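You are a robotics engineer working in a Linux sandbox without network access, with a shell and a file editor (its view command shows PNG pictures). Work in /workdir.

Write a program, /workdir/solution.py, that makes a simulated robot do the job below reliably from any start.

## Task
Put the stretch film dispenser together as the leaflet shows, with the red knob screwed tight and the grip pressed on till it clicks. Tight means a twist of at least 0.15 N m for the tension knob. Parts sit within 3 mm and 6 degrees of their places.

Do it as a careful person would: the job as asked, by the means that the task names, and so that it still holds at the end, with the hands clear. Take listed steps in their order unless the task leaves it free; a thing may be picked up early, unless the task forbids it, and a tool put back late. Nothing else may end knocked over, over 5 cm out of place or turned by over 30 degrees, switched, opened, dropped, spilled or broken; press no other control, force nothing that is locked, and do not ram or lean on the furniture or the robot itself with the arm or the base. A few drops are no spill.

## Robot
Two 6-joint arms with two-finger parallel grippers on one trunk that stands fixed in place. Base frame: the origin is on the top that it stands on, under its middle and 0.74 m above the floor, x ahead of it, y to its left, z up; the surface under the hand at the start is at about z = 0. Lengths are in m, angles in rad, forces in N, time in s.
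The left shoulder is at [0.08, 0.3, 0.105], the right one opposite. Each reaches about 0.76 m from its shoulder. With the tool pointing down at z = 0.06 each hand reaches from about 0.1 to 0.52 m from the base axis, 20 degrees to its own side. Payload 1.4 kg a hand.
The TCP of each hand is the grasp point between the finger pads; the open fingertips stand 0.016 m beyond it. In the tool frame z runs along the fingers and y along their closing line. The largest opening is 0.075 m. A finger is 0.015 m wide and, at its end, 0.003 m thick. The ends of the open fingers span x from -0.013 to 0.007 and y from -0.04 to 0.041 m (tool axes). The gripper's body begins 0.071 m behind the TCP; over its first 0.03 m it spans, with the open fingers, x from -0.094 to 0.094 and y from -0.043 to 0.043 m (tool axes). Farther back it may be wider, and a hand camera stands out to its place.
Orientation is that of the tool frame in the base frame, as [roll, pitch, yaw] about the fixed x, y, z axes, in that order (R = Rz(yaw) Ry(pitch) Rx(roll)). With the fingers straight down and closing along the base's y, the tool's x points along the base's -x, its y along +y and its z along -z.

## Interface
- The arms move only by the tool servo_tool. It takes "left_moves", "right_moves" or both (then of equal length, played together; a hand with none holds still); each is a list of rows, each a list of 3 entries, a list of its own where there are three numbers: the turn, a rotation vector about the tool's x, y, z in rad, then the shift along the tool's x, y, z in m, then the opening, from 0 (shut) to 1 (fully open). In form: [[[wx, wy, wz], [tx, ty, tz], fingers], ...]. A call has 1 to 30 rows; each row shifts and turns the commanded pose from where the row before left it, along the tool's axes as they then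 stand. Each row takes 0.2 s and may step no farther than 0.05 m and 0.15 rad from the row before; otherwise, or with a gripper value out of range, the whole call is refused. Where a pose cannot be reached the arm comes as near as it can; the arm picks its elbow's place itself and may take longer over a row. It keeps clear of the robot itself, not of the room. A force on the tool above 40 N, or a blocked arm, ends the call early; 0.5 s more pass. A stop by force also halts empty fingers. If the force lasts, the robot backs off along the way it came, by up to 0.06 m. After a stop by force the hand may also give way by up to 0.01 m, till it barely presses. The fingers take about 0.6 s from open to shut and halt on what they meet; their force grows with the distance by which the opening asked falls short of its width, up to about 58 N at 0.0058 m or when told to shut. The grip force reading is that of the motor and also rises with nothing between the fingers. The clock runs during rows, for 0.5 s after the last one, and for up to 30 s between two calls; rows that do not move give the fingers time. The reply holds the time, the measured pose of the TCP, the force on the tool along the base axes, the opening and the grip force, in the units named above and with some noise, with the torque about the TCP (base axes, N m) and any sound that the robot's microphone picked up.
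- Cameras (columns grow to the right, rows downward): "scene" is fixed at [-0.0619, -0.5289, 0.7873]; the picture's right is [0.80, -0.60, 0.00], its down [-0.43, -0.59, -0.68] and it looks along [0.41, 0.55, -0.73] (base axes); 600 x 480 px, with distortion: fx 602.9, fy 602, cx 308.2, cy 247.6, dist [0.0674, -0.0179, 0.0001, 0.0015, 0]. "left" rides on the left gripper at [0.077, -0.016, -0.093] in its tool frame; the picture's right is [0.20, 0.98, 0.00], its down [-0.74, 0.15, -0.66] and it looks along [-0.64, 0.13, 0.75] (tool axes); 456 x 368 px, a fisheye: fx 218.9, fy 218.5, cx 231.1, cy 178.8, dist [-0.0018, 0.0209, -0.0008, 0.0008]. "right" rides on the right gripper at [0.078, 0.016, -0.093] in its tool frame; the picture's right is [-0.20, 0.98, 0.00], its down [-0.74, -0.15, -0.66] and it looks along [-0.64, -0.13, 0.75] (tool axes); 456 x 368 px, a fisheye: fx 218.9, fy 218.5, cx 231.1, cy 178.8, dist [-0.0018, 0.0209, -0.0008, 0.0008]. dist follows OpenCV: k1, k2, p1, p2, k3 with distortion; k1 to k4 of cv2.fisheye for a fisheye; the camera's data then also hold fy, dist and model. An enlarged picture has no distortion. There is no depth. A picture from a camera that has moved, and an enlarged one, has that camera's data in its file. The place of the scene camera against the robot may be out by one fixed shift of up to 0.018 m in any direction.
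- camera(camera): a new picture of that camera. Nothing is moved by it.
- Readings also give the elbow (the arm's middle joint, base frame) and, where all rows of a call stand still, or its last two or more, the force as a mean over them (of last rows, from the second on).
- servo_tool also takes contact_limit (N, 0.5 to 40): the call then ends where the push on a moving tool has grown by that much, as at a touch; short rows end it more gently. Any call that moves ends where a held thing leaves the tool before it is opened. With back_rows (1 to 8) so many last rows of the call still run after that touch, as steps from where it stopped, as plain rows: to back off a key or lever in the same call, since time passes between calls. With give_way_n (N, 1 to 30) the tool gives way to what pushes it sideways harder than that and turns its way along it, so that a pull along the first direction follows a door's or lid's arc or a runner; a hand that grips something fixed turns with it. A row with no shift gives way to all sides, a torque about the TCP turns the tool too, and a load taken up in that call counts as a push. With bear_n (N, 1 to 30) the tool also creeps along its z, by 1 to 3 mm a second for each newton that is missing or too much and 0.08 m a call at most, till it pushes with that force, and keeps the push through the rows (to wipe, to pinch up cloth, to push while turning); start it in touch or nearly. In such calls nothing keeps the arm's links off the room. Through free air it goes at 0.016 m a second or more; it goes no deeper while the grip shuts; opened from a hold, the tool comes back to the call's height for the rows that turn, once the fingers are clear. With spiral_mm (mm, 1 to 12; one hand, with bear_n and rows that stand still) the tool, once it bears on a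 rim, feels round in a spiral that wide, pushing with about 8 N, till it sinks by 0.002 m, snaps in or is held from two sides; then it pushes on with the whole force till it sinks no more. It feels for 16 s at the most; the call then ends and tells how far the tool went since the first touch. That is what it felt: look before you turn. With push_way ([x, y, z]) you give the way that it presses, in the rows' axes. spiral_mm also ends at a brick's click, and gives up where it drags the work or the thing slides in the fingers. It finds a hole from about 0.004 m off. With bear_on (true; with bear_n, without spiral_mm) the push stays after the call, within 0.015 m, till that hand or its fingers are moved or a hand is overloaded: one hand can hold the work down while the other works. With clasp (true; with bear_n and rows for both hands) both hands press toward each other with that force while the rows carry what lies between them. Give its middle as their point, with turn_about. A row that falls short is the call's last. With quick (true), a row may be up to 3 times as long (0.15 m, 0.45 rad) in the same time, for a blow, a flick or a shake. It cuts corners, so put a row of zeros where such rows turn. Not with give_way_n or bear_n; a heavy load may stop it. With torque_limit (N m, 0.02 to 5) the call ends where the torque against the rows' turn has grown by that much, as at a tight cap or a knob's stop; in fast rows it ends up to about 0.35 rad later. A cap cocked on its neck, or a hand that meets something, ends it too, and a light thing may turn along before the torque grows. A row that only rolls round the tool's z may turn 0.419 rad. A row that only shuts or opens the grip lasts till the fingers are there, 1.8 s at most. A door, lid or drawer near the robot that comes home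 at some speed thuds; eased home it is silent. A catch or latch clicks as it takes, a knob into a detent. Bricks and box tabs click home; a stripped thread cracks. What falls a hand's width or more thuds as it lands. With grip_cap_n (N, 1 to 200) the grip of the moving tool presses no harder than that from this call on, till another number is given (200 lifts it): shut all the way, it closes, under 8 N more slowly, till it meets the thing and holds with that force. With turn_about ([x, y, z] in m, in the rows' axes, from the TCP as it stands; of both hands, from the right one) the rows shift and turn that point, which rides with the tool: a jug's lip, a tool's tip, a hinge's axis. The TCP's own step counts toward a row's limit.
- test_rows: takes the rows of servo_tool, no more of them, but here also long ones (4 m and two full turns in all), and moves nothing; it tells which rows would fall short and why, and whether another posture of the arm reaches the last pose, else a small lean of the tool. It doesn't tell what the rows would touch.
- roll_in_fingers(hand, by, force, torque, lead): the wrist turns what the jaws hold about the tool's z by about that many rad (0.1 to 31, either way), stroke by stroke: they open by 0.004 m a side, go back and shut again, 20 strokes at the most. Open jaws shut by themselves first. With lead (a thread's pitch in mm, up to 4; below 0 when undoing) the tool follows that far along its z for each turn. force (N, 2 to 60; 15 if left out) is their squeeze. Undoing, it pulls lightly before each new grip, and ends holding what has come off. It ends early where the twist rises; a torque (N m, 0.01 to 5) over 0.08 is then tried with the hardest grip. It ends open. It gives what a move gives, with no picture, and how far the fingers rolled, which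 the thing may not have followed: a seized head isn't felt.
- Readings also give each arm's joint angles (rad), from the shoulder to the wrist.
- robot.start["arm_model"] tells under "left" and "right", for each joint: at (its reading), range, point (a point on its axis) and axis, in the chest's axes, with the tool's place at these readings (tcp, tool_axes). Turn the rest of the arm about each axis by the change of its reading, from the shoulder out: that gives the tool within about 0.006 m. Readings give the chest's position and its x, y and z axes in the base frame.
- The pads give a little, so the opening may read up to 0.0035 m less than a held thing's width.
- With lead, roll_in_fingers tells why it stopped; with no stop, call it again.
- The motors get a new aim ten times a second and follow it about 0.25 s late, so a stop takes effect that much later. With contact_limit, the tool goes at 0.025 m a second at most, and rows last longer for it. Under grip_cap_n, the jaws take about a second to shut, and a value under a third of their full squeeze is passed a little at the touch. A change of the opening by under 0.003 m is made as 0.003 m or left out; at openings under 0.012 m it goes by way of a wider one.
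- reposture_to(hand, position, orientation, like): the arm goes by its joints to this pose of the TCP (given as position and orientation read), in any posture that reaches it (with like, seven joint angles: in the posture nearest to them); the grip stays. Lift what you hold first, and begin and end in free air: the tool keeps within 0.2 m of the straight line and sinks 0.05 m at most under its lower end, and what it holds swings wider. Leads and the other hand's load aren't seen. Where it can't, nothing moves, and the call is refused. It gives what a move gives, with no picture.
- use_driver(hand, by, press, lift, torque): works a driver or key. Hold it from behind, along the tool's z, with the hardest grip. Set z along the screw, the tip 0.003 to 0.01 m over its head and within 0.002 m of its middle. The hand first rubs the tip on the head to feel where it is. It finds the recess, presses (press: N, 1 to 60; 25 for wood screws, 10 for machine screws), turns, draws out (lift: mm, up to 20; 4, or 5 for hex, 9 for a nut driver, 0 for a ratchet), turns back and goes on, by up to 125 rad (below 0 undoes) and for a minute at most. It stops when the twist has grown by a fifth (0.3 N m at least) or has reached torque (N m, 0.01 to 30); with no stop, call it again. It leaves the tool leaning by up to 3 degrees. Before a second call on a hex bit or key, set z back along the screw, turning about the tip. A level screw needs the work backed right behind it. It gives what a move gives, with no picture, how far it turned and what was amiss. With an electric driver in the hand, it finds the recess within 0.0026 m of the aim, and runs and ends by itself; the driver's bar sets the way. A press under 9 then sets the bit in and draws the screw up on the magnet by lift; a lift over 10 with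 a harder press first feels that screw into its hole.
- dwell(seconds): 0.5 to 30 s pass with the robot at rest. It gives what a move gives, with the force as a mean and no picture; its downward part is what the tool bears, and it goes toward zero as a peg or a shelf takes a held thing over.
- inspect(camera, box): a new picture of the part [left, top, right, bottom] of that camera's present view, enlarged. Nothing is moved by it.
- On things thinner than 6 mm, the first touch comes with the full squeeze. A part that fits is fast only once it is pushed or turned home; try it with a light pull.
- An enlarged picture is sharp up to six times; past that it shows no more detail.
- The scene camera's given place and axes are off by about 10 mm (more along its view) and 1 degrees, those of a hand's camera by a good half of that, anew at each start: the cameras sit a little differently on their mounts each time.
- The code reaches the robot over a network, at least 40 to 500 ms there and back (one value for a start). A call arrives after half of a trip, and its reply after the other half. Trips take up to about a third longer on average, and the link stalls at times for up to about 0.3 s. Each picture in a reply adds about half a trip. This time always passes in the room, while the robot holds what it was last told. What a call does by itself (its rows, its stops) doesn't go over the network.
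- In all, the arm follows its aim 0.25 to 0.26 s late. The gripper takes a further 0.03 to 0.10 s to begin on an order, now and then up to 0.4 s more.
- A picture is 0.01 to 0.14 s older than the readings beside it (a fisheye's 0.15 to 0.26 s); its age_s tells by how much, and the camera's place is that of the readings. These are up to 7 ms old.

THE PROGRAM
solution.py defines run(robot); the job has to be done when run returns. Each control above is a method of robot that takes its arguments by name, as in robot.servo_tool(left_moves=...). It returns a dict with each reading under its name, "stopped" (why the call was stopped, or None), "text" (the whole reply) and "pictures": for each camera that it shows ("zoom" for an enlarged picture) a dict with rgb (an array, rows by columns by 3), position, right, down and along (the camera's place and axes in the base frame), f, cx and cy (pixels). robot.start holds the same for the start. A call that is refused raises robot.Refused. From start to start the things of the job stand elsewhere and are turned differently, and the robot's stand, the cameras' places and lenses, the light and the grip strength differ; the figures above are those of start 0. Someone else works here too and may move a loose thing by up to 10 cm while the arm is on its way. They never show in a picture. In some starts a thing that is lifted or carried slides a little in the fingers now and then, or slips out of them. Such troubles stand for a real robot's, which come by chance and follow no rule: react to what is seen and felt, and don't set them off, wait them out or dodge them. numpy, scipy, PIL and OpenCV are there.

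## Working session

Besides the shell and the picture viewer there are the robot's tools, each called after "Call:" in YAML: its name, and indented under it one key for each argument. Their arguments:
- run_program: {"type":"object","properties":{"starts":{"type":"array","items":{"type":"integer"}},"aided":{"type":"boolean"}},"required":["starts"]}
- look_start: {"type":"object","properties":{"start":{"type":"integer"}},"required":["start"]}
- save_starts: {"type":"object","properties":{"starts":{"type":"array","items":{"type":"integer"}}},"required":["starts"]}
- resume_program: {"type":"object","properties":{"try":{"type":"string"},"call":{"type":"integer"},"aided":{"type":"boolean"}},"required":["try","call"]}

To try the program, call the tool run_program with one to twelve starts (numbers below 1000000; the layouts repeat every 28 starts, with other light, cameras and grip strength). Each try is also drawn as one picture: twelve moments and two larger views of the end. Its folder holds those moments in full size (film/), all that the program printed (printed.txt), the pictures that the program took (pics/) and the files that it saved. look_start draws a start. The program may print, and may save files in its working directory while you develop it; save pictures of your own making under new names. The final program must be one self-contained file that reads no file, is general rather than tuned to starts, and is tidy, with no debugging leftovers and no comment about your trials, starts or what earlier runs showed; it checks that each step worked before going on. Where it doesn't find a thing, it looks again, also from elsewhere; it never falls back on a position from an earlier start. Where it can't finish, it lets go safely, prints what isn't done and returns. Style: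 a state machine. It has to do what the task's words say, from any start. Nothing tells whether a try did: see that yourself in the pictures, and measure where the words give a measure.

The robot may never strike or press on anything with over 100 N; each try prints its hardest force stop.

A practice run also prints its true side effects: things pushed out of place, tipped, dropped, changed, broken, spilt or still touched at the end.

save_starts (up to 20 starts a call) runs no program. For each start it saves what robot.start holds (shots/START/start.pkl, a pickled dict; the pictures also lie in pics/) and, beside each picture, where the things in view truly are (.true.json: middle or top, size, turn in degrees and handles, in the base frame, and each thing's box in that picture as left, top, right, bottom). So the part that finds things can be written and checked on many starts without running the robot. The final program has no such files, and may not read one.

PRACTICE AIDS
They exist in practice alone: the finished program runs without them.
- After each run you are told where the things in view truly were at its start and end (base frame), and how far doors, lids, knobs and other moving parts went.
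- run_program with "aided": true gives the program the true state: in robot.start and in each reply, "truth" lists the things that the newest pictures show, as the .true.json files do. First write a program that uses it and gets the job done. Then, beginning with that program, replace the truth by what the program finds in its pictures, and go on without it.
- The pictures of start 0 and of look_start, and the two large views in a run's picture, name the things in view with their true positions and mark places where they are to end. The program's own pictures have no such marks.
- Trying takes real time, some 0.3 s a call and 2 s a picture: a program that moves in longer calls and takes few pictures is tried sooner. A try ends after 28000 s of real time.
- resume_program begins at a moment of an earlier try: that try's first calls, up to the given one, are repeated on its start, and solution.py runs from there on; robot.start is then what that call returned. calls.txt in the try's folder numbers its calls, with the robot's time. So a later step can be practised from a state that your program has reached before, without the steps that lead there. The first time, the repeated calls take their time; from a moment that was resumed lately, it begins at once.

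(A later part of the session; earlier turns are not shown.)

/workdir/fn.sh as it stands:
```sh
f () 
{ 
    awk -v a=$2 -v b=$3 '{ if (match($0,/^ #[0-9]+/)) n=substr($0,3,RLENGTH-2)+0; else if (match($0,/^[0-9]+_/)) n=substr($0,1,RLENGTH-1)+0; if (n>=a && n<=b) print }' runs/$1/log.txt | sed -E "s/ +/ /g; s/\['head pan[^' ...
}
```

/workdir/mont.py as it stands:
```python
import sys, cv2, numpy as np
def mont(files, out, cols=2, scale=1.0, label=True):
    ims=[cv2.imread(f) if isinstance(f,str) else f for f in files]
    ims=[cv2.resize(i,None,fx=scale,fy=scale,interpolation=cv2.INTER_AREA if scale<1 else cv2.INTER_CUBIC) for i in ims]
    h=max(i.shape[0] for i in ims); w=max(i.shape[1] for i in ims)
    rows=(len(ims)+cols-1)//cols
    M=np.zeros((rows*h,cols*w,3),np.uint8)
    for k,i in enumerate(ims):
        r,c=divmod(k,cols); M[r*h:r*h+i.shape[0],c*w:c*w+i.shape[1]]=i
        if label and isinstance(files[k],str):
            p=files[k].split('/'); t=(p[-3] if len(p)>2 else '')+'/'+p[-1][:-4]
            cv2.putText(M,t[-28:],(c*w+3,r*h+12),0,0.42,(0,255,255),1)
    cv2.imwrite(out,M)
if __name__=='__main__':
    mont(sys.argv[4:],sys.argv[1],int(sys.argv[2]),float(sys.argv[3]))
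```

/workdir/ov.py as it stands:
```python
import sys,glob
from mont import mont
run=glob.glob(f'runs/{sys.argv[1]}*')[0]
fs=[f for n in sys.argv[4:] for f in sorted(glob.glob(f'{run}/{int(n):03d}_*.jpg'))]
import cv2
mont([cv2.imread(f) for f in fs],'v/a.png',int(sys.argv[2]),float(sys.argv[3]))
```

Call:
run_program:
  starts: [35,36,40,43]
  aided: true

```text
start 35: the program ran to its end; ended at 1369 s after 705 calls; force stops 0; side effects: film reel was dropped, not set down; film grip was dropped, not set down; picture: runs/021_start35/film.png
truly, at the start (base frame, m): brake disc middle [0.305, 0.2, 0.017], turned -90.0 degrees; black core plug middle [0.425, 0.353, 0.026], turned 103.0 degrees; stretch film roll middle [0.402, 0.247, 0.062], turned 158.0 degrees; orange core plug middle [0.381, -0.412, 0.027], turned -98.0 degrees; thrust collar middle [0.456, -0.178, 0.017], turned -113.0 degrees; tension knob middle [0.395, -0.254, 0.025], turned 18.0 degrees; rubber grip middle [0.394, -0.334, 0.029], turned 126.0 degrees; orange t-shirt middle [0.597, -0.397, 0.04], its own corners (two of the hem, then the upper outer ends) [[0.553, -0.404, 0.006], [0.598, -0.405, 0.005], [0.652, -0.475, 0.005], [0.584, -0.287, 0.005]], the middle of its top edge [0.644, -0.382, 0.006], 19% lying open; white clothes tub middle [0.599, -0.39, 0.038], turned -90.0 degrees; dispenser frame middle [0.325, 0.065, 0.09], turned -180.0 degrees; grey work board middle [0.325, 0.0, 0.009], turned -90.0 degrees; bundle of card pads middle [0.606, 0.52, 0.014], turned -87.0 degrees; leaflet middle [0.599, 0.03, 0.133], turned -90.0 degrees
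truly, at the end (base frame, m): black core plug middle [0.367, 0.065, 0.042], turned 96.0 degrees; stretch film roll middle [0.367, 0.065, 0.085], turned -142.0 degrees; orange core plug middle [0.367, 0.065, 0.129], turned -69.0 degrees; thrust collar middle [0.368, 0.065, 0.148], turned -92.0 degrees; tension knob middle [0.367, 0.065, 0.173], turned -38.0 degrees; rubber grip middle [0.26, -0.024, 0.032], turned -9.0 degrees; orange t-shirt middle [0.597, -0.397, 0.04], its own corners (two of the hem, then the upper outer ends) [[0.553, -0.404, 0.006], [0.598, -0.405, 0.005], [0.652, -0.475, 0.005], [0.584, -0.287, 0.005]], the middle of its top edge [0.644, -0.382, 0.006], 19% lying open; white clothes tub middle [0.599, -0.39, 0.038], turned -90.0 degrees; dispenser frame middle [0.325, 0.065, 0.09], turned 180.0 degrees; bundle of card pads middle [0.606, 0.52, 0.014], turned -87.0 degrees
Setback: forced drop
Setback: forced drop
Setback: forced drop
Setback: forced drop
Setback: the thrust collar was not seen where it had been
Setback: forced drop
Setback: forced drop
Setback: forced drop
Setback: the rubber grip does not go onto its rod
Setback: there is no room to set the rubber grip down
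Setback: there is no room to set the rubber grip down
Setback: there is no room to set the rubber grip down
Setback: there is no room to set the rubber grip down
Setback: there is no room to set the rubber grip down
Setback: there is no room to set the rubber grip down
Setback: there is no room to set the rubber grip down
Setback: there is no room to set the rubber grip down
Setback: there is no room to set the rubber grip down
Setback: there is no room to set the rubber grip down
Setback: there is no room to set the rubber grip down
Setback: there is no room to set the rubber grip down
Setback: there is no room to set the rubber grip down
Setback: there is no room to set the rubber grip down
Setback: there is no room to set the rubber grip down
Setback: there is no room to set the rubber grip down
Setback: there is no room to set the rubber grip down
Setback: there is no room to set the rubber grip down
Not done: the rubber grip is not fitted; the grip has not clicked

start 36: the program ran to its end; ended at 455 s after 173 calls; force stops 0; side effects: none; picture: runs/021_start36/film.png
truly, at the start (base frame, m): brake disc middle [0.413, 0.074, 0.017], turned 141.0 degrees; black core plug middle [0.388, 0.493, 0.026], turned -75.0 degrees; stretch film roll middle [0.369, 0.415, 0.062], turned 180.0 degrees; orange core plug middle [0.446, -0.097, 0.027], turned -105.0 degrees; thrust collar middle [0.45, -0.022, 0.017], turned 115.0 degrees; tension knob middle [0.393, -0.265, 0.025], turned 89.0 degrees; rubber grip middle [0.303, -0.253, 0.029], turned -1.0 degrees; orange t-shirt middle [0.597, -0.247, 0.04], its own corners (two of the hem, then the upper outer ends) [[0.553, -0.254, 0.006], [0.598, -0.255, 0.005], [0.652, -0.325, 0.005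], [0.584, -0.137, 0.005]], the middle of its top edge [0.644, -0.232, 0.006], 19% lying open; white clothes tub middle [0.599, -0.24, 0.038], turned -90.0 degrees; dispenser frame middle [0.325, 0.215, 0.09], turned -180.0 degrees; grey work board middle [0.325, 0.15, 0.009], turned -90.0 degrees; bundle of card pads middle [0.606, 0.67, 0.014], turned -87.0 degrees
truly, at the end (base frame, m): brake disc middle [0.366, 0.216, 0.025], turned 149.0 degrees; black core plug middle [0.388, 0.493, 0.026], turned -75.0 degrees; stretch film roll middle [0.369, 0.415, 0.062], turned 180.0 degrees; orange core plug middle [0.446, -0.097, 0.027], turned -105.0 degrees; thrust collar middle [0.45, -0.022, 0.017], turned 115.0 degrees; tension knob middle [0.393, -0.265, 0.025], turned 89.0 degrees; rubber grip middle [0.304, -0.242, 0.029], turned 86.0 degrees; dispenser frame middle [0.324, 0.216, 0.09], turned -180.0 degrees; grey work board middle [0.325, 0.15, 0.009], turned -90.0 degrees; leaflet middle [0.599, 0.18, 0.133], turned -90.0 degrees; orange t-shirt middle [0.597, -0.247, 0.04], its own corners (two of the hem, then the upper outer ends) [[0.553, -0.254, 0.006], [0.598, -0.255, 0.005], [0.652, -0.325, 0.005], [0.584, -0.137, 0.005]], the middle of its top edge [0.644, -0.232, 0.006], 19% lying open; white clothes tub middle [0.599, -0.24, 0.038], turned -90.0 degrees
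Setback: the brake disc is not in the hand
Setback: the brake disc is not in the hand
Setback: there is too little room round the brake disc
Setback: there is too little room round the brake disc
Setback: there is too little room round the brake disc
Setback: there is too little room round the brake disc
Setback: there is too little room round the brake disc
Setback: there is too little room round the brake disc
Setback: there is too little room round the brake disc
Setback: there is too little room round the brake disc
Setback: there is too little room round the brake disc
Setback: there is too little room round the brake disc
Setback: there is too little room round the brake disc
Setback: there is too little room round the brake disc
Setback: there is too little room round the brake disc
Setback: there is too little room round the brake disc
Setback: there is too little room round the brake disc
Setback: there is too little room round the brake disc
Setback: there is too little room round the brake disc
Setback: there is too little room round the brake disc
Setback: there is too little room round the brake disc
Not done: the brake disc is not fitted; the black core plug is not fitted; the stretch film roll is not fitted; the orange core plug is not fitted; the thrust collar is not fitted; the tension knob is not fitted; the rubber grip is not fitted; the knob is not tight; the grip has not clicked

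start 40: the program ran to its end; ended at 1001 s after 572 calls; force stops 0; side effects: none; picture: runs/021_start40/film.png
truly, at the start (base frame, m): brake disc middle [0.459, 0.012, 0.017], turned 174.0 degrees; black core plug middle [0.325, 0.35, 0.026], turned -90.0 degrees; stretch film roll middle [0.439, 0.303, 0.062], turned 65.0 degrees; orange core plug middle [0.324, -0.209, 0.027], turned -160.0 degrees; thrust collar middle [0.342, 0.004, 0.017], turned -150.0 degrees; tension knob middle [0.314, -0.349, 0.025], turned 165.0 degrees; rubber grip middle [0.438, -0.376, 0.027], turned -28.0 degrees; dispenser frame middle [0.325, 0.115, 0.09], turned -180.0 degrees; orange t-shirt middle [0.604, -0.37, 0.04], its own corners (two of the hem, then the upper outer ends) [[0.56, -0.377, 0.006], [0.605, -0.377, 0.005], [0.66, -0.446, 0.005], [0.588, -0.26, 0.005]], the middle of its top edge [0.65, -0.353, 0.006], 19% lying open; white clothes tub middle [0.605, -0.362, 0.038], turned -89.0 degrees; grey work board middle [0.325, 0.05, 0.009], turned -90.0 degrees; leaflet middle [0.599, 0.08, 0.133], turned -90.0 degrees; bundle of card pads middle [0.606, 0.57, 0.014], turned -87.0 degrees
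truly, at the end (base frame, m): black core plug middle [0.367, 0.115, 0.042], turned -109.0 degrees; stretch film roll middle [0.367, 0.116, 0.085], turned 179.0 degrees; orange core plug middle [0.368, 0.115, 0.129], turned 142.0 degrees; thrust collar middle [0.368, 0.116, 0.148], turned -149.0 degrees; tension knob middle [0.367, 0.115, 0.173], turned 81.0 degrees; rubber grip middle [0.269, 0.115, 0.075], turned -21.0 degrees; dispenser frame middle [0.325, 0.115, 0.09], turned -180.0 degrees; orange t-shirt middle [0.604, -0.37, 0.04], its own corners (two of the hem, then the upper outer ends) [[0.56, -0.377, 0.006], [0.605, -0.377, 0.005], [0.66, -0.446, 0.005], [0.588, -0.26, 0.005]], the middle of its top edge [0.65, -0.353, 0.006], 19% lying open; white clothes tub middle [0.605, -0.362, 0.038], turned -89.0 degrees; grey work board middle [0.325, 0.05, 0.009], turned -90.0 degrees; bundle of card pads middle [0.606, 0.57, 0.014], turned -87.0 degrees
Setback: the black core plug was not seen where it had been
Setback: forced drop
Setback: forced drop
Setback: forced drop
Setback: forced drop
Setback: forced drop
Setback: forced drop
The dispenser is put together.

start 43: the program ran to its end; ended at 1058 s after 598 calls; force stops 0; side effects: none; picture: runs/021_start43/film.png
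truly, at the start (base frame, m): brake disc middle [0.419, 0.202, 0.017], turned -177.0 degrees; black core plug middle [0.381, 0.421, 0.026], turned 126.0 degrees; stretch film roll middle [0.415, 0.275, 0.062], turned -90.0 degrees; orange core plug middle [0.357, -0.27, 0.027], turned 74.0 degrees; thrust collar middle [0.32, 0.003, 0.017], turned -112.0 degrees; tension knob middle [0.39, -0.358, 0.025], turned -146.0 degrees; rubber grip middle [0.457, -0.256, 0.029], turned -122.0 degrees; orange t-shirt middle [0.597, -0.347, 0.04], its own corners (two of the hem, then the upper outer ends) [[0.553, -0.354, 0.006], [0.598, -0.355, 0.005], [0.652, -0.425, 0.005], [0.584, -0.237, 0.005]], the middle of its top edge [0.644, -0.332, 0.006], 19% lying open; white clothes tub middle [0.599, -0.34, 0.038], turned -90.0 degrees; grey work board middle [0.325, 0.05, 0.009], turned -90.0 degrees; bundle of card pads middle [0.606, 0.57, 0.014], turned -87.0 degrees; dispenser frame middle [0.325, 0.115, 0.09], turned -180.0 degrees; leaflet middle [0.599, 0.08, 0.133], turned -90.0 degrees
truly, at the end (base frame, m): black core plug middle [0.367, 0.116, 0.042], turned 93.0 degrees; stretch film roll middle [0.368, 0.116, 0.085], turned -42.0 degrees; orange core plug middle [0.367, 0.115, 0.129], turned -105.0 degrees; thrust collar middle [0.367, 0.116, 0.148], turned -104.0 degrees; tension knob middle [0.367, 0.115, 0.173], turned -163.0 degrees; rubber grip middle [0.269, 0.115, 0.075], turned -12.0 degrees; dispenser frame middle [0.325, 0.115, 0.09], turned -180.0 degrees; orange t-shirt middle [0.597, -0.347, 0.04], its own corners (two of the hem, then the upper outer ends) [[0.553, -0.354, 0.006], [0.598, -0.355, 0.005], [0.652, -0.425, 0.005], [0.584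, -0.237, 0.005]], the middle of its top edge [0.644, -0.332, 0.006], 19% lying open; white clothes tub middle [0.599, -0.34, 0.038], turned -90.0 degrees; grey work board middle [0.325, 0.05, 0.009], turned -90.0 degrees; bundle of card pads middle [0.606, 0.57, 0.014], turned -87.0 degrees
Setback: forced drop
Setback: forced drop
Setback: forced drop
Setback: forced drop
Setback: forced drop
Setback: forced drop
The dispenser is put together.
```

```bash
cd /workdir; python3 sm.py 021 | cut -c1-700; . ./fn.sh; f 021_start36 36 173 "miss|^== (choose|recover)" | grep -v "line<line" | head -100
```

```text
021_start35 S@37 bra@55 #67thud [forced drop] R S@67 bra@71 bla@110 #123thud [forced drop] R S@123 bla@127 str@168 [forced drop] R S@182 str@185 > str@202 ora@253 > ora@272 #286thud [forced drop] R S@286 ora@292 thr@327 > thr@345 no:351_see_loose [the thrust collar was not seen where it had been] R thr@354 #368thud [forced drop] R S@368 thr@374 ten@407 > ten@425 #441thud [forced drop] R S@441 ten@448 > ten@467 > ten@485 rub@521 [forced drop] R S@534 rub@545 rub@550 w w AGAIN w w AGAIN w w AGAIN w w AGAIN w w AGAIN no:667_see_from_side w w AGAIN no:690_see_from_side w w AGAIN [the rubber grip does not go onto its rod] R > [there is no room to set the rubber grip down] R > [there is no room to
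021_start36 S@35 bra@59 STOP#70 [the brake disc is not in the hand] R S@70 bra@73 STOP#105 [the brake disc is not in the hand] R S@105 bra@109 [there is too little room round the brake disc] R bra@112 [there is too little room round the brake disc] R bra@115 [there is too little room round the brake disc] R bra@119 [there is too little room round the brake disc] R bra@123 [there is too little room round the brake disc] R bra@126 [there is too little room round the brake disc] R bra@130 [there is too little room round the brake disc] R bra@132 [there is too little room round the brake disc] R bra@135 [there is too little room round the brake disc] R bra@138 [there is too little room round the
021_start40 S@35 bra@52 bla@87 no:090_see_loose no:093_see_loose no:094_see_loose [the black core plug was not seen where it had been] R S@94 bla@103 #114thud [forced drop] R S@114 bla@118 str@155 #170thud [forced drop] R S@170 str@173 > str@190 ora@243 #258thud [forced drop] R S@258 ora@264 ora@267 > ora@287 thr@325 #338thud [forced drop] R S@338 thr@344 ten@377 > ten@396 #408thud [forced drop] R S@408 ten@415 > ten@436 > ten@453 rub@489 #503thud [forced drop] R S@503 rub@514 P #567snap | strokes 0 END calls 572 cpu 131.37940480
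021_start43 S@38 bra@57 > bra@76 bla@112 #124thud [forced drop] R S@124 bla@127 str@163 [forced drop] R S@179 str@183 > str@200 > str@216 ora@268 > ora@287 #302thud [forced drop] R S@302 ora@308 > ora@328 thr@366 #381thud [forced drop] R S@381 thr@385 ten@418 > ten@438 #452thud [forced drop] R S@452 ten@459 > ten@478 rub@519 #531thud [forced drop] R S@531 rub@542 no:560_see_frame no:561_see_rod w P #593snap | strokes 0 END calls 598 cpu 134.85224635
 #36 85.7s r travel<park n30 [ 294.3 -379.1 261.7] F [1.3, 0.4, 1.8] Tz -0.04 w 0.075 0.1 
 #37 87.1s r travel<park n4 [ 264.1 -407.8 260.9] F [1.9, 0.7, 0.6] Tz -0.03 w 0.075 0.2 
 #38 88.9s l travel<lookouts n6 [328.9 333.4 240.1] F [-0.9, -0.1, -0.5] Tz 0.0 w 0.075 0.0 
040_see_loose ok 0.95 n178 left stretch film roll [357.3 431. 11.6] shift [ 5.9 5.4 -0.4] lean 0 h -134 err [-11.9 15.9 -0.4] ttilt 0
041_see_loose NO 0.26 n37 left tension knob [538.7 128.3 22.3] shift [-12.1 9.5 10.3] lean 0 h 144 err [145.6 393.3 9.8] ttilt 0
042_see_loose ok 0.96 n48 left thrust collar [454.8 -4. 10.3] shift [-0.4 -2.9 -1.7] lean 0 h -121 err [ 4.8 18. -2.2] ttilt 0
043_see_loose NO 0.22 n19 left orange core plug [407.6 94.1 12.2] shift [-0.3 -6.3 0.2] lean 0 h -57 err [-38.4 191.1 -0.3] ttilt 0
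044_see_loose ok 1.00 n137 left brake disc [413.7 91.4 11.4] shift [-0.8 -1.9 -0.6] lean 0 h 160 err [ 0.7 17.4 -1.1] ttilt 0
045_see_loose NO 0.19 n22 left rubber grip [146.6 601.7 30.6] shift [-16.3 114.2 0.1] lean 91 h -88 err [-154.5 799.7 0.2] ttilt 91
046_see_loose NO 0.30 n24 left rubber grip [476.4 -81.5 33.7] shift [ 42.4 -41.4 3.3] lean 91 h 168 err [119.6 182.6 3.4] ttilt 91
047_see_loose NO 0.38 n26 left rubber grip [339.9 419.5 30.4] shift [ 1.9 -34. -0.1] lean 91 h 70 err [ 55.4 724.2 0. ] ttilt 91
048_see_loose NO 0.40 n57 left rubber grip [499.1 59.9 29.3] shift [-82.3 51. -1.1] lean 92 h -32 err [242.6 283.5 -1.3] ttilt 91
049_see_loose NO 0.18 n27 left black core plug [151.1 538.7 11.9] shift [-11.8 -8. -0.1] lean 0 h -104 err [-236.9 45.7 -0.6] ttilt 0
050_see_loose ok 0.99 n96 left black core plug [372.2 509.2 13.5] shift [16.3 0.4 1.5] lean 1 h -93 err [-15.8 16. 1. ] ttilt 0
 #51 96.4s l travel<lookouts n9 [273.7 130.1 238.9] F [-0.7, -0.2, 0.0] Tz 0.01 w 0.075 0.0 
053_see_loose ok 0.93 n122 left tension knob [ 406.6 -250.6 15.6] shift [-8. 10.6 3.6] lean 0 h 72 err [13.6 14.5 3.1] ttilt 0
054_see_loose NO 0.02 n3 left rubber grip [263.4 346.2 30.4] shift [ 4.6 -7.2 -0. ] lean 91 h 53 err [ -6.2 642.8 0.1] ttilt 91
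055_see_loose ok 0.69 n125 left rubber grip [ 263.2 -249. 30.2] shift [-105.3 -25.3 -0.2] lean 91 h 1 err [15.2 5.4 -0.1] ttilt 91
 #56 102.5s l travel<park n14 [295. 389.9 267.4] F [1.7, -0.1, -0.2] Tz -0.03 w 0.075 0.1 
 #57 104.4s r travel<lookouts n6 [ 304.6 -348.1 235.4] F [0.2, -0.5, 0.5] Tz 0.03 w 0.075 0.2 
059_see_loose ok 1.00 n145 right orange core plug [444.7 -86.2 0.2] shift [ 2.8 3. -11.8] lean 1 h 24 err [ -1.1 10.9 -12.3] ttilt 0
== pick brake disc right call 59 cpu 18
 #60 111.4s l travel<pick n23 [401.4 72.6 89.7] F [0.0, -0.4, -0.2] Tz -0.01 w 0.061 0.0 
061_see_loose ok 1.00 n170 left brake disc [413.8 90.6 13. ] shift [ 0.1 -0.8 1.7] lean 1 h 130 err [ 0.8 16.6 0.5] ttilt 0
062_see_loose ok 0.92 n122 left thrust collar [455. -3.8 13.7] shift [0.2 0.2 3.5] lean 1 h 122 err [ 5. 18.2 1.2] ttilt 0
064_see_loose ok 1.00 n160 left brake disc [414.1 91.8 13.1] shift [0.3 1.2 0.1] lean 1 h 123 err [ 1.1 17.8 0.6] ttilt 0
 #67 117.8s l shut<pick n3 {'grip_cap_n': 40} [403.3 72.7 35.1] F [-0.9, 0.5, 0.4] Tz 0.05 w 0.0416 35.9 
069_see_load ok 1.00 n142 left brake disc held [-0.9 0.1 19.7] axis [-33.2 -0.5] err [ 0.5 17.4 1.6] ttilt 1
== thread brake disc left call 69 cpu 20
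 #70 122.2s l travel<thread n24 [417.5 63.4 86.2] F [-2.9, 1.7, -1.2] Tz 0.02 w 0.0 0.1 stopped in row 4 (left hand): the held thing left the tool; the commanded pose i 
!! Setback: the brake disc is not in the hand
== survey brake disc left call 70 cpu 20
 #71 127.2s l travel<lookouts n21 [330.9 331.7 235.9] F [1.0, 0.5, -0.8] Tz 0.01 w 0.0614 0.0 
073_see_loose ok 1.00 n136 left brake disc [413.7 94.9 12. ] shift [-1.2 -0.9 -0. ] lean 0 h 153 err [ 1.6 17.9 -0.5] ttilt 0
== pick brake disc left call 73 cpu 20
 #74 133.6s l travel<pick n19 [400.8 74.9 97.6] F [0.9, 0.3, 0.6] Tz 0.01 w 0.0614 0.0 
075_see_loose ok 1.00 n174 left brake disc [412.5 92.6 13. ] shift [-1.1 -2.3 1. ] lean 1 h 126 err [ 0.5 15.6 0.5] ttilt 0
076_see_loose ok 0.90 n120 left thrust collar [454.5 -4. 14. ] shift [-0.5 -0.2 0.3] lean 0 h 113 err [ 4.5 18. 1.5] ttilt 0
078_see_loose ok 1.00 n161 left brake disc [412.3 94. 12.7] shift [-0.3 1.3 -0.2] lean 1 h 117 err [ 0.2 17. 0.2] ttilt 0
 #81 140.2s l shut<pick n3 {'grip_cap_n': 40} [401.9 74.1 35.3] F [-0.1, 0.8, -0.2] Tz 0.03 w 0.0416 35.9 
083_see_load ok 1.00 n145 left brake disc held [ 0.4 -0. 19.5] axis [-33.4 -0. ] err [ 0. 16.9 1.9] ttilt 1
== thread brake disc left call 83 cpu 22
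 #84 146.6s l travel<thread n17 [358.5 212. 225.5] F [1.4, -1.2, 0.2] Tz 0.04 w 0.0416 36.1 
 #85 152.3s r travel<watch n25 [336.4 48.7 270.9] F [-0.4, -1.6, -0.9] Tz -0.03 w 0.075 0.2 
086_see_load ok 0.99 n142 left brake disc held [ 0.5 0. 19.3] axis [-33.5 0. ] err [-4.1 15.7 0.7] ttilt 0
089_see_load ok 0.90 n130 left brake disc held [ 0.5 0. 19.3] axis [-33.5 0. ] err [-4.9 15.2 0. ] ttilt 0
090_see_frame ok 0.92 n292 {'steel': 0.93, 'blue': 0.9} left shift at tip [-0.6 1.2 0.4] tilt [-0.3 0.1] err [-4.4 13.4 0.2] ttilt 0
091_see_frame ok 0.88 n418 {'steel': 0.86, 'blue': 0.86, 'white': 1.0} right shift at tip [-0.3 -0.2 -1.8] tilt [0. 0.1] err [-5.1 12.9 -1.4] ttilt 0
092_see_from_side ok 1.00 n102 own [ 41.9 -0. 169.1] [0.1 0. ] side [ 41.2 -1.4 169.1] [ 0.3 -0.5]
 fused [ 41.7 -0.1 168.9] [ 0.4 -0.1] middle [ 41.7 -0.1 173.4] truly [ 42. 0. 173.] 0
!! Setback: the brake disc is not in the hand
== survey brake disc left call 105 cpu 24
 #106 177.5s r travel<park n29 [ 264.8 -406.6 260. ] F [0.8, -0.7, 0.8] Tz 0.0 w 0.075 0.0 
 #107 181.3s l travel<lookouts n15 [328.1 331. 240.2] F [-0.2, 0.5, 1.0] Tz -0.01 w 0.0606 0.1 
109_see_loose ok 0.92 n156 left brake disc [361.3 232.2 20.1] shift [ 5. -7. -13.9] lean 0 h 149 err [-4.7 16.2 -0.4] ttilt 0
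== pick brake disc left call 109 cpu 25
 #110 193.0s l travel<pick n21 [362.5 226.1 96.7] F [0.0, -0.5, 0.0] Tz 0.0 w 0.0606 0.0 
111_see_loose ok 0.93 n150 left brake disc [359.7 229.9 21.1] shift [-1.6 -2.3 1.1] lean 0 h 165 err [-6.3 13.9 0.6] ttilt 0
!! Setback: there is too little room round the brake disc
== pick brake disc left call 112 cpu 31
 #113 207.8s l travel<pick n18 [359.8 223.6 101.1] F [-0.5, 0.3, 0.1] Tz 0.0 w 0.0606 0.1 
114_see_loose ok 0.93 n152 left brake disc [359.6 229.3 20.8] shift [-0.1 -0.6 -0.3] lean 0 h 147 err [-6.4 13.3 0.3] ttilt 0
!! Setback: there is too little room round the brake disc
== pick brake disc left call 115 cpu 38
 #116 224.3s l travel<pick n30 [355.1 200.9 213.6] F [-0.3, 0.1, -1.2] Tz 0.06 w 0.0606 0.1 
 #117 226.1s l travel<pick n6 [358.3 203.1 94.6] F [0.3, 0.3, 0.9] Tz -0.01 w 0.0606 0.2 
118_see_loose ok 0.93 n148 left brake disc [359.6 233.5 20.6] shift [-0. 4.2 -0.2] lean 0 h -134 err [-6.4 17.5 0.1] ttilt 0
!! Setback: there is too little room round the brake disc
== pick brake disc left call 119 cpu 45
 #120 242.0s l travel<pick n30 [356.4 223.8 186. ] F [2.1, 0.4, 1.8] Tz -0.02 w 0.0606 0.0 
 #121 243.6s l travel<pick n5 [357.1 224.1 102.7] F [0.6, -0.1, 0.2] Tz 0.0 w 0.0606 0.0 
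122_see_loose ok 0.94 n151 left brake disc [360.2 230.9 21.2] shift [ 0.6 -2.6 0.6] lean 0 h 135 err [-5.8 14.9 0.7] ttilt 0
!! Setback: there is too little room round the brake disc
== pick brake disc left call 123 cpu 52
 #124 258.2s l travel<pick n25 [354.9 199.4 93.2] F [0.5, 0.4, 1.0] Tz -0.03 w 0.0606 0.1 
125_see_loose ok 0.93 n153 left brake disc [359.1 231.9 20.7] shift [-1.1 1. -0.5] lean 0 h -120 err [-6.9 15.9 0.2] ttilt 0
!! Setback: there is too little room round the brake disc
== pick brake disc left call 126 cpu 58
 #127 274.4s l travel<pick n30 [359.1 223.6 105.1] F [0.6, 0.8, 0.3] Tz 0.01 w 0.0606 0.0 
 #128 275.2s l travel<pick n1 [358.9 223.3 105.1] F [-0.9, 0.4, -0.4] Tz 0.0 w 0.0606 0.0 
129_see_loose ok 0.93 n155 left brake disc [360.1 229.7 20.8] shift [ 1. -2.2 0.2] lean 0 h 122 err [-5.9 13.7 0.3] ttilt 0
!! Setback: there is too little room round the brake disc
== pick brake disc left call 130 cpu 65
 #131 289.3s l travel<pick n20 [363.6 226. 101.2] F [-0.1, 0.0, 0.7] Tz -0.05 w 0.0606 0.0 
132_see_loose ok 0.93 n153 left brake disc [359.5 229.5 20.8] shift [-0.6 -0.2 -0. ] lean 0 h 133 err [-6.5 13.5 0.3] ttilt 0
!! Setback: there is too little room round the brake disc
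== pick brake disc left call 132 cpu 71
 #133 298.6s l travel<pick n11 [357.1 220.5 96.3] F [-0.3, 0.6, -0.5] Tz -0.06 w 0.0606 0.1 
134_see_loose ok 0.93 n151 left brake disc [359.8 229.8 21. ] shift [0.3 0.3 0.3] lean 0 h 150 err [-6.2 13.8 0.5] ttilt 0
!! Setback: there is too little room round the brake disc
== pick brake disc left call 135 cpu 78
 #136 308.6s l travel<pick n8 [357.2 221.6 102. ] F [0.8, -0.5, 0.9] Tz 0.01 w 0.0606 0.1 
137_see_loose ok 0.93 n152 left brake disc [359.9 230.2 21.1] shift [0.1 0.4 0.1] lean 0 h 151 err [-6.1 14.2 0.6] ttilt 0
!! Setback: there is too little room round the brake disc
== pick brake disc left call 138 cpu 83
 #139 319.6s l travel<pick n7 [360.9 223.9 100.1] F [-3.1, -1.0, -1.4] Tz 0.01 w 0.0606 0.1 
140_see_loose ok 0.93 n157 left brake disc [359.8 230.2 20.3] shift [-0. 0.1 -0.8] lean 0 h 91 err [-6.2 14.3 -0.2] ttilt 0
!! Setback: there is too little room round the brake disc
== pick brake disc left call 141 cpu 89
 #142 331.8s l travel<pick n15 [356.2 217.6 99.6] F [1.3, 0.1, 0.4] Tz -0.04 w 0.0606 0.1 
```

```bash
cd /workdir && . ./fn.sh; f 021_start35 519 590 "miss|^== (choose|recover)|line<line" | head -60;  f 021_start35 694 705 "miss|^== (choose|recover)" | head -20; python3 ov.py 021_start35 4 0.62 523 531 545 547 549 552 555 561 563 566 568 569
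```

```text
519_see_knob ok 0.87 n199 [ 40.2 -0.1 149. ] [ 0.2 -0.1] [0.367, 0.065, 0.173] -38.0 0 frame [0.325, 0.065, 0.09] 180.0 0
== grip_knob tension knob left call 520 cpu 130
== pick rubber grip left call 521 cpu 130
 #522 1044.0s l travel<park n20 [272.1 396. 258.2] F [0.2, -0.8, 1.4] Tz -0.01 w 0.0603 0.0 
 #523 1047.6s r travel<pick n14 [ 379.8 -331.1 116.1] F [-0.5, -0.3, 1.1] Tz 0.03 w 0.054 0.1 
524_see_loose ok 0.90 n179 right rubber grip [ 423.7 -392.3 26.7] shift [-3.2 -0.9 -0.2] lean 92 h 126 err [ 8.5 -5.8 -4.6] ttilt 91
526_see_loose ok 0.93 n182 right rubber grip [ 423.2 -393.5 26.9] shift [-0.5 -1.1 0.2] lean 92 h 126 err [ 8.2 -6.8 -4.5] ttilt 91
 #529 1057.4s r shut<pick n3 {'grip_cap_n': 6} [ 379.3 -337.8 29.3] F [0.5, 0.0, 0.7] Tz 0.03 w 0.0263 3.6 
531_see_load ok 0.81 n112 right rubber grip held [-63.7 0.2 13.1] axis [82.5 -0.6] err [ 9.6 -6.5 -4.6] ttilt 91
== thread rubber grip right call 531 cpu 131
 #532 1067.1s r travel<thread n30 [ 463.8 -316.9 130.5] F [1.7, 0.1, 0.1] Tz 0.02 w 0.0274 9.4 
 #533 1071.5s r travel<thread n18 [ 407.8 -306. 139.5] F [-0.1, -0.6, 0.3] Tz -0.01 w 0.0274 9.5 
 DROP rubber grip [ 407.7 -305.3 140.6] extra 79
 #534 1073.1s r open<thread n2 [ 408.4 -305.8 142. ] F [0.1, -1.3, 0.3] Tz 0.0 w 0.0751 0.0 
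!! Setback: forced drop
== survey rubber grip right call 534 cpu 131
 #535 1075.1s l travel<lookouts n6 [307. 339.4 235. ] F [-1.1, 0.8, -1.4] Tz -0.01 w 0.0603 0.0 
537_see_loose NO 0.23 n28 left rubber grip [358.5 14.6 12.8] shift [ 19.3 -17.3 0.8] lean 0 h 40 err [-36.4 318.7 0.8] ttilt 180
538_see_loose NO 0.42 n67 left rubber grip [110.1 591.3 32.1] shift [-43.7 107.3 1.6] lean 91 h 1 err [-229.9 896.6 -36.1] ttilt 180
539_see_loose NO 0.12 n21 left rubber grip [172.8 494.4 11.8] shift [ 8.4 -10.6 -0.2] lean 1 h 24 err [-221.5 798.7 -0.3] ttilt 180
540_see_loose NO 0.10 n13 left rubber grip [412.6 19.8 29.4] shift [23.3 81.1 -1. ] lean 91 h -178 err [-37.3 322.4 -38.8] ttilt 180
 #541 1084.6s l travel<lookouts n9 [266.4 152. 235.8] F [0.8, -0.6, -1.4] Tz -0.01 w 0.0603 0.0 
543_see_loose NO 0.44 n58 left rubber grip [370. 433.1 34.1] shift [31.6 -9.4 3.7] lean 94 h 177 err [-79.7 740.3 -36.8] ttilt 180
544_see_loose NO 0.33 n68 left rubber grip [252.9 399.8 28.4] shift [-25.7 23. 16.4] lean 88 h -3 err [-87.2 700.7 -36.3] ttilt 180
545_see_loose ok 0.75 n148 left rubber grip [ 414.2 -318.7 5.3] shift [ 0.1 -6.2 -6.7] lean 0 h 85 err [ 19.3 -14.4 -6.7] ttilt 180
== pick rubber grip left call 545 cpu 139
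 #546 1094.3s l travel<park n14 [272.7 397.7 255.2] F [1.6, 0.8, 2.4] Tz -0.03 w 0.0603 0.0 
 #547 1100.8s r travel<pick n28 [ 396.4 -311.9 171.6] F [-1.1, 0.0, -1.4] Tz -0.06 w 0.054 0.1 
548_see_loose ok 0.67 n151 right rubber grip [ 407. -309.3 12. ] shift [-7.2 9.4 6.7] lean 1 h 63 err [12.3 -4.7 0. ] ttilt 180
550_see_loose ok 0.76 n160 right rubber grip [ 410.7 -307.9 11. ] shift [ 3.7 1.4 -1. ] lean 1 h 138 err [15. -3.2 -1. ] ttilt 180
== pick rubber grip right call 550 cpu 141
 #551 1107.0s r travel<pick n5 [ 390.2 -301.8 178.5] F [-1.3, 0.2, -0.5] Tz 0.05 w 0.054 0.1 
552_see_loose ok 0.69 n153 right rubber grip [ 406.5 -308.6 12.2] shift [-4.3 -0.8 1.2] lean 1 h 59 err [11.9 -3.9 0.2] ttilt 180
554_see_loose ok 0.72 n152 right rubber grip [ 410.5 -310.4 10.8] shift [ 4.1 -1.8 -1.4] lean 1 h 110 err [15.4 -5.9 -1.2] ttilt 180
 #559 1121.0s r shut<pick n3 {'grip_cap_n': 6} [ 392. -302.7 80.7] F [0.0, -1.0, 0.1] Tz -0.02 w 0.0307 4.8 
562_see_load ok 0.73 n73 right rubber grip held [35. 1. 61.8] axis [-33.7 -0.6] err [ 8.8 -2.4 1.1] ttilt 179
== thread rubber grip right call 562 cpu 145
 #563 1131.2s r travel<thread n28 [267.6 55.8 217. ] F [-0.2, 1.2, -0.3] Tz -0.02 w 0.0307 4.3 
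 #564 1138.0s l travel<watch n29 [148.7 174. 215.9] F [1.8, -0.1, 0.8] Tz -0.06 w 0.0751 0.1 
566_see_load ok 0.73 n72 right rubber grip held [34.5 1.2 61.8] axis [-31.2 -0.6] err [9.5 0.3 3.1] ttilt 173
570_see_load ok 0.70 n69 right rubber grip held [34.4 1.2 61.8] axis [-30.8 -0.6] err [11.1 -1.6 3. ] ttilt 172
571_see_frame ok 0.77 n422 {'steel': 0.75, 'white': 1.0, 'red': 0.08, 'orange': 1.0, 'dark': 0.34, 'blue': 0.98, 'green': 0.92, 'brass': 0.72} right shift at tip [ 1.3 -0.8 0.
572_see_frame ok 0.81 n427 {'steel': 0.86, 'white': 1.0, 'red': 0.28, 'brown': 1.0, 'orange': 1.0, 'dark': 0.59, 'blue': 0.75, 'green': 0.96, 'brass': 1.0} left shift at tip [
573_see_from_side ok 0.71 n113 own [-57.2 0.6 126.4] [-0.7 -1. ] side [-58.6 -6.1 126. ] [4.3 6.3]
 fused [-60.8 -3.2 128.6] [4.7 5. ] middle [-56.3 1.6 183.2] truly [-57. 2. 179.] 172
577_see_load ok 0.66 n63 right rubber grip held [34.4 1.4 62.1] axis [-32.5 -1.2] err [11. 0.6 3.1] ttilt 178
578_see_frame ok 0.81 n440 {'steel': 0.83, 'white': 1.0, 'red': 0.16, 'orange': 1.0, 'dark': 0.51, 'blue': 0.99, 'green': 0.88, 'brass': 0.89} right shift at tip [-1.6 0.4 1. 
579_see_frame ok 0.81 n412 {'steel': 0.85, 'white': 1.0, 'red': 0.29, 'brown': 1.0, 'orange': 1.0, 'dark': 0.59, 'blue': 0.76, 'green': 0.97, 'brass': 1.0} left shift at tip [
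580_see_from_side ok 0.67 n105 own [-50.3 3.7 118. ] [-3.3 -4.6] side [-52.7 -3.2 116.8] [1.5 1.3]
 fused [-54.6 -0.6 119.7] [1.5 0.4] middle [-53.2 -0.2 174.7] truly [-54. 0. 171.] 178
 #587 1163.8s r wiggle<wig n10 [271.9 62.4 191. ] F [-0.4, -0.2, 2.9] Tz -0.03 w 0.0307 4.0 
 #588 1166.6s r wiggle<wig n10 [272. 60.3 190.7] F [1.2, 1.6, 4.1] Tz 0.04 w 0.0307 4.1 
 #589 1168.5s r retrace<enter n5 [271. 56.2 206.7] F [-0.7, -0.8, -2.4] Tz -0.02 w 0.0307 3.7 
 #694 1305.4s r line<line n2 [273.4 63.4 187.6] F [0.9, 2.9, 2.3] Tz -0.02 w 0.0285 8.3 
 #695 1306.8s r line<line n3 [272.9 65. 187. ] F [0.8, 0.0, 1.7] Tz 0.05 w 0.0285 9.0 
 #696 1308.4s r line<line n4 [274.9 68. 186.4] F [0.2, -0.2, 3.9] Tz 0.02 w 0.0285 8.4 
 #697 1311.3s r wiggle<wig n10 [274.6 67.5 186.5] F [0.7, -1.0, 3.2] Tz 0.01 w 0.0285 8.8 
 #698 1314.1s r wiggle<wig n10 [274.4 67.6 186.5] F [1.3, 0.9, 3.0] Tz 0.0 w 0.0285 8.2 
 #699 1315.9s r retrace<enter n5 [272.3 60.3 197.1] F [-0.4, -0.2, -1.2] Tz 0.04 w 0.0285 7.8 
!! Setback: the rubber grip does not go onto its rod
== relay rubber grip right call 699 cpu 167
 #700 1322.6s l travel<park n29 [272.4 395. 261.2] F [1.8, -0.3, 0.5] Tz 0.05 w 0.0751 0.1 
!! Setback: there is no room to set the rubber grip down
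== relay rubber grip right call 700 cpu 169
!! Setback: there is no room to set the rubber grip down
== relay rubber grip right call 700 cpu 171
!! Setback: there is no room to set the rubber grip down
== relay rubber grip right call 700 cpu 172
!! Setback: there is no room to set the rubber grip down
== relay rubber grip right call 700 cpu 174
!! Setback: there is no room to set the rubber grip down
== relay rubber grip right call 700 cpu 176
!! Setback: there is no room to set the rubber grip down
```

View /workdir/v/a.png

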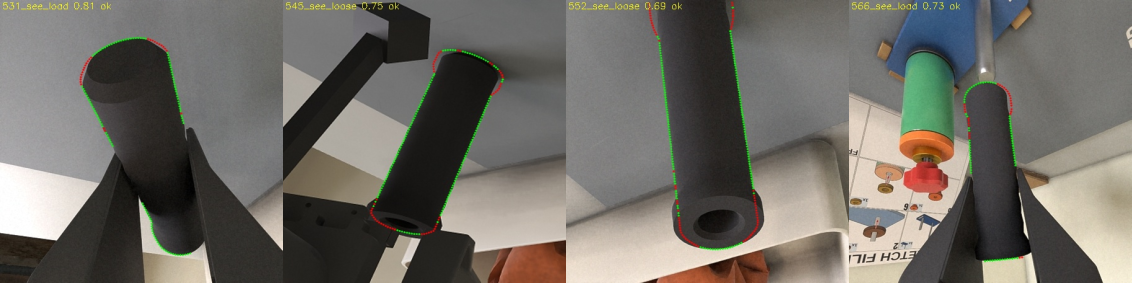

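```bash
cd /workdir && ls runs/021_start35 | grep -v jpg; grep -a -h "DROP" runs/021_start35/log.txt runs/021_start40/log.txt runs/021_start43/log.txt | grep -E "stretch|rubber"; . ./fn.sh; f 021_start35 176 253 "miss|^== (choose|recover)|see_frame|see_from|fused" | cut -c1-150 | head -90
```

```text
calls.txt
dump.pkl
film
film.png
log.txt
mr.pkl
pics
printed.txt
snap.pkl
solution.py
   DROP stretch film roll [420.  226.1 167.1] extra 58
   DROP rubber grip [ 407.7 -305.3  140.6] extra 79
   DROP stretch film roll [420.  319.9 150.9] extra 64
   DROP rubber grip [ 420.  -405.   141.2] extra 1
   DROP stretch film roll [420.  301.6 146. ] extra 64
   DROP rubber grip [ 420.  -284.6  128.1] extra 1
 #176 343.7s l line<line n2 [396.6 250.3 79. ] F [0.9, 1.0, -0.8] Tz -0.01 w 0.0751 0.1 
 #177 344.9s l line<line n2 [396.5 250. 79.1] F [-0.3, -0.5, 0.9] Tz -0.02 w 0.0751 0.0 
 #178 347.7s l shut<pick n3 {'grip_cap_n': 20} [396.6 249.9 79.1] F [0.7, -0.3, 0.3] Tz 0.02 w 0.0551 16.4 
 #179 349.8s l line<line n6 [393.9 250.6 107.5] F [-0.4, -0.9, -1.8] Tz 0.03 w 0.0551 16.6 
180_see_load ok 0.94 n159 left stretch film roll held [32.4 0. 63.6] axis [-34.7 -0.3] err [11.1 2.2 -0.9] ttilt 2
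== thread stretch film roll left call 180 cpu 38
 #181 355.6s l travel<thread n21 [418.4 224.5 155.6] F [1.1, -0.3, -1.4] Tz -0.02 w 0.0551 16.5 
 DROP stretch film roll [420. 226.1 167.1] extra 58
 #182 357.1s l open<thread n2 [419.2 224.7 162. ] F [0.4, -0.5, -0.4] Tz 0.03 w 0.0751 0.0 
!! Setback: forced drop
== survey stretch film roll left call 182 cpu 38
 #183 363.7s l travel<lookouts n29 [309.7 339.5 235.7] F [-0.5, -0.8, -1.6] Tz 0.01 w 0.0751 0.0 
185_see_loose ok 0.98 n178 left stretch film roll [459.4 219.6 36.4] shift [-2. 2.2 -3.7] lean 89 h 165 err [10.1 4.6 -3. ] ttilt 90
== pick stretch film roll left call 185 cpu 38
 #186 369.0s l travel<pick n15 [391.2 236.2 121.3] F [2.5, -1.1, 0.5] Tz 0.04 w 0.0751 0.1 
187_see_loose ok 0.93 n221 left stretch film roll [460.6 216.7 39.9] shift [ 1.1 -2.9 3.5] lean 90 h 165 err [11.3 1.7 0.1] ttilt 90
 #188 371.5s l line<line n5 [392.4 230.7 84.1] F [0.0, -0.3, 0.6] Tz 0.04 w 0.0751 0.2 
189_see_loose ok 0.84 n171 left stretch film roll [461.5 215.6 39.4] shift [ 0.9 -1.1 -0.5] lean 90 h 164 err [12.3 1. -0.8] ttilt 90
 #190 374.1s l line<line n6 [395.6 231.3 42.9] F [0.4, -0.1, 0.3] Tz 0.04 w 0.0751 0.0 
 #191 375.4s l line<line n2 [394.5 231.1 38.1] F [0.2, 0.2, 1.2] Tz 0.0 w 0.0751 0.2 
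 #192 378.2s l shut<pick n3 {'grip_cap_n': 20} [393.5 231.1 36.8] F [0.1, 0.3, 0.5] Tz -0.02 w 0.0548 16.6 
 #193 380.3s l line<line n6 [386.1 231.1 60.9] F [0.3, 0.3, -1.8] Tz 0.0 w 0.0548 16.1 
194_see_load ok 0.97 n188 left stretch film roll held [-42.9 0.9 47. ] axis [43.8 -0.5] err [11.9 1.6 -0.8] ttilt 88
== relay stretch film roll left call 194 cpu 39
 #195 390.7s l travel<relay n30 [276.8 292.4 136.7] F [-0.4, -0.8, 0.1] Tz 0.0 w 0.0548 16.5 
 #196 391.9s l travel<relay n2 [277.4 292.7 119.3] F [-1.0, 0.8, -1.3] Tz -0.01 w 0.0548 16.9 
197_see_load ok 0.99 n193 left stretch film roll held [-43.7 2. 46. ] axis [44.6 -1.3] err [ 5.6 1.8 -2.7] ttilt 3
 #198 394.0s l line<line n4 [273.4 292.2 88.8] F [0.3, -1.1, -0.6] Tz -0.01 w 0.0548 16.6 
 #199 395.5s l line<line n3 [273.8 294.6 78.9] F [0.2, 0.1, -0.5] Tz 0.02 w 0.0548 17.0 
 #200 396.9s l open<relay n2 [274.5 294.2 79.6] F [1.6, 0.3, 0.6] Tz -0.04 w 0.0729 0.1 
 #201 399.1s l line<line n7 [274.2 292.9 144.7] F [0.0, 1.0, -1.5] Tz 0.0 w 0.0729 0.0 
202_see_loose ok 1.00 n222 left stretch film roll [277.8 296.4 8. ] shift [ 2.2 0.3 -4. ] lean 0 h 97 err [ 6.8 1.7 -4. ] ttilt 0
== pick stretch film roll left call 202 cpu 43
 #203 407.9s l travel<pick n30 [259.7 291.7 197.1] F [-1.5, 1.7, -2.0] Tz 0.0 w 0.0729 0.1 
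 #204 409.3s l travel<pick n3 [259.3 291.4 170.8] F [0.8, 0.4, 0.3] Tz 0.01 w 0.0729 0.0 
205_see_loose ok 1.00 n235 left stretch film roll [280.1 300.4 11.6] shift [2.3 4. 3.6] lean 1 h -71 err [ 9.3 4.9 -0.4] ttilt 0
 #206 411.7s l line<line n5 [264.6 292.1 127.8] F [0.3, -1.8, 1.2] Tz 0.03 w 0.0729 0.1 
207_see_loose ok 0.99 n204 left stretch film roll [280.9 299.8 11.8] shift [ 0.8 -0.7 0.1] lean 1 h -42 err [10.3 4.4 -0.2] ttilt 0
 #208 414.3s l line<line n6 [262.6 294.3 82.8] F [1.5, 0.5, 2.4] Tz -0.01 w 0.0729 0.1 
 #209 415.5s l line<line n2 [263.7 293.4 80.3] F [0.1, 0.7, 1.2] Tz -0.01 w 0.0729 0.0 
 #210 418.5s l shut<pick n3 {'grip_cap_n': 20} [263.7 292.9 78.6] F [0.1, -1.7, 0.7] Tz 0.02 w 0.0548 16.2 
 #211 421.0s l line<line n6 [259.8 293.6 109.1] F [-0.2, 0.0, -1.9] Tz -0.01 w 0.0548 16.0 
212_see_load ok 0.95 n159 left stretch film roll held [31.4 -0.1 62.5] axis [-35.2 0. ] err [9.7 4.2 0.3] ttilt 2
== thread stretch film roll left call 212 cpu 44
 #213 427.9s l travel<thread n26 [362.5 76.1 266.7] F [-1.6, 0.2, -2.5] Tz 0.05 w 0.0548 15.6 
 #214 432.0s r travel<watch n16 [267.7 -83.5 268. ] F [0.4, -0.2, -0.4] Tz -0.01 w 0.0751 0.0 
215_see_load ok 0.83 n138 left stretch film roll held [31.5 -0.1 62.3] axis [-35.5 0. ] err [12. 1. 0.2] ttilt 2
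 #216 434.6s l line<line n4 [361.7 75.1 247.6] F [3.4, -2.0, 3.0] Tz -0.03 w 0.0548 16.2 
218_see_load ok 0.86 n144 left stretch film roll held [31.5 -0.1 62.4] axis [-35.4 0.1] err [13.1 2. 0.9] ttilt 1
 #222 439.6s l line<line n1 [364.1 76.1 244. ] F [-0.2, -0.2, -0.6] Tz 0.0 w 0.0548 15.8 
 #223 441.4s l line<line n2 [363.4 75. 240.8] F [1.3, -0.8, 0.1] Tz 0.01 w 0.0548 15.4 
 #224 442.5s l line<line n1 [362.4 75.2 239.2] F [3.5, -2.7, 1.2] Tz 0.0 w 0.0548 16.1 
 #225 443.9s l line<line n2 [362.3 74.3 235.6] F [-2.8, 2.4, -5.4] Tz 0.04 w 0.0548 15.8 
 #226 445.2s l line<line n2 [363.9 74.6 231.4] F [3.1, -2.0, 1.6] Tz -0.02 w 0.0548 15.9 
 #227 446.7s l line<line n2 [363. 75.9 227.7] F [2.4, -2.6, 2.4] Tz 0.01 w 0.0548 16.4 
 #228 448.6s l line<line n2 [362.4 74.1 223. ] F [0.4, -0.8, -2.0] Tz 0.01 w 0.0548 15.9 
 #229 450.2s l line<line n1 [362.2 73.6 222.5] F [3.4, -1.6, 3.2] Tz -0.05 w 0.0548 15.8 
 #230 452.1s l line<line n3 [362.6 74.4 208. ] F [-1.4, 1.4, -3.1] Tz -0.01 w 0.0548 15.4 
 #231 454.1s l line<line n3 [363.4 76. 193.6] F [2.6, -1.3, 0.0] Tz 0.0 w 0.0548 15.9 
 #232 455.5s l line<line n3 [364.3 75.8 183.2] F [1.9, -1.0, 0.5] Tz 0.05 w 0.0548 15.8 
 #233 457.7s l line<line n4 [362.4 74.9 163.6] F [3.7, -1.3, 0.5] Tz 0.01 w 0.0548 16.3 
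 #234 459.2s l line<line n3 [361.5 75.4 150.8] F [1.8, -1.2, 0.2] Tz -0.02 w 0.0548 15.8 
 #235 460.8s l line<line n3 [363.6 74. 141.2] F [1.9, -1.6, -0.1] Tz -0.07 w 0.0548 15.8 
237_see_load ok 0.94 n157 left stretch film roll held [31.2 -0.2 62.9] axis [-34.8 -0. ] err [11.8 1.1 1.2] ttilt 1
 #241 466.0s l line<line n2 [361.9 75.1 135.7] F [-1.3, 0.9, -1.7] Tz -0.04 w 0.0548 15.8 
 #242 467.2s l line<line n2 [363.5 73.7 134.2] F [0.1, -0.8, -1.3] Tz -0.01 w 0.0548 16.0 
 #243 468.4s l line<line n2 [363.6 73.5 127.5] F [0.3, -0.7, -0.6] Tz -0.04 w 0.0548 15.9 
 #244 469.5s l line<line n1 [362.6 73.1 125.4] F [2.2, -0.2, 0.5] Tz 0.01 w 0.0548 16.1 
 #245 470.8s l line<line n2 [362.4 74.6 118.5] F [0.2, -0.5, 0.2] Tz 0.02 w 0.0548 15.6 
 #246 471.8s l line<line n1 [362.8 74.9 118. ] F [1.4, -1.0, -0.6] Tz 0.02 w 0.0548 16.0 
 #247 473.0s l line<line n2 [362.4 74.2 114.1] F [-0.5, 0.1, -0.2] Tz 0.01 w 0.0548 16.0 
 #248 474.3s l line<line n2 [362.1 74.5 110.5] F [-1.3, 0.4, -0.8] Tz -0.03 w 0.0548 16.0 
 #249 475.8s l line<line n2 [361.8 73.5 102.9] F [2.2, 0.0, 0.1] Tz -0.07 w 0.0548 15.5 
 #250 477.2s l open<thread n2 [362.7 72.6 102.5] F [0.2, 0.2, -0.1] Tz 0.0 w 0.0729 0.0 
 #251 479.9s l line<line n9 [364.6 71.3 199.1] F [-1.9, 0.2, -1.2] Tz -0.04 w 0.0729 0.0 
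== check_seat stretch film roll left call 251 cpu 47
253_see_fitted ok 0.97 n184 right stretch film roll -0.7 [0.367, 0.065, 0.085] 0
== pick orange core plug left call 253 cpu 48
```

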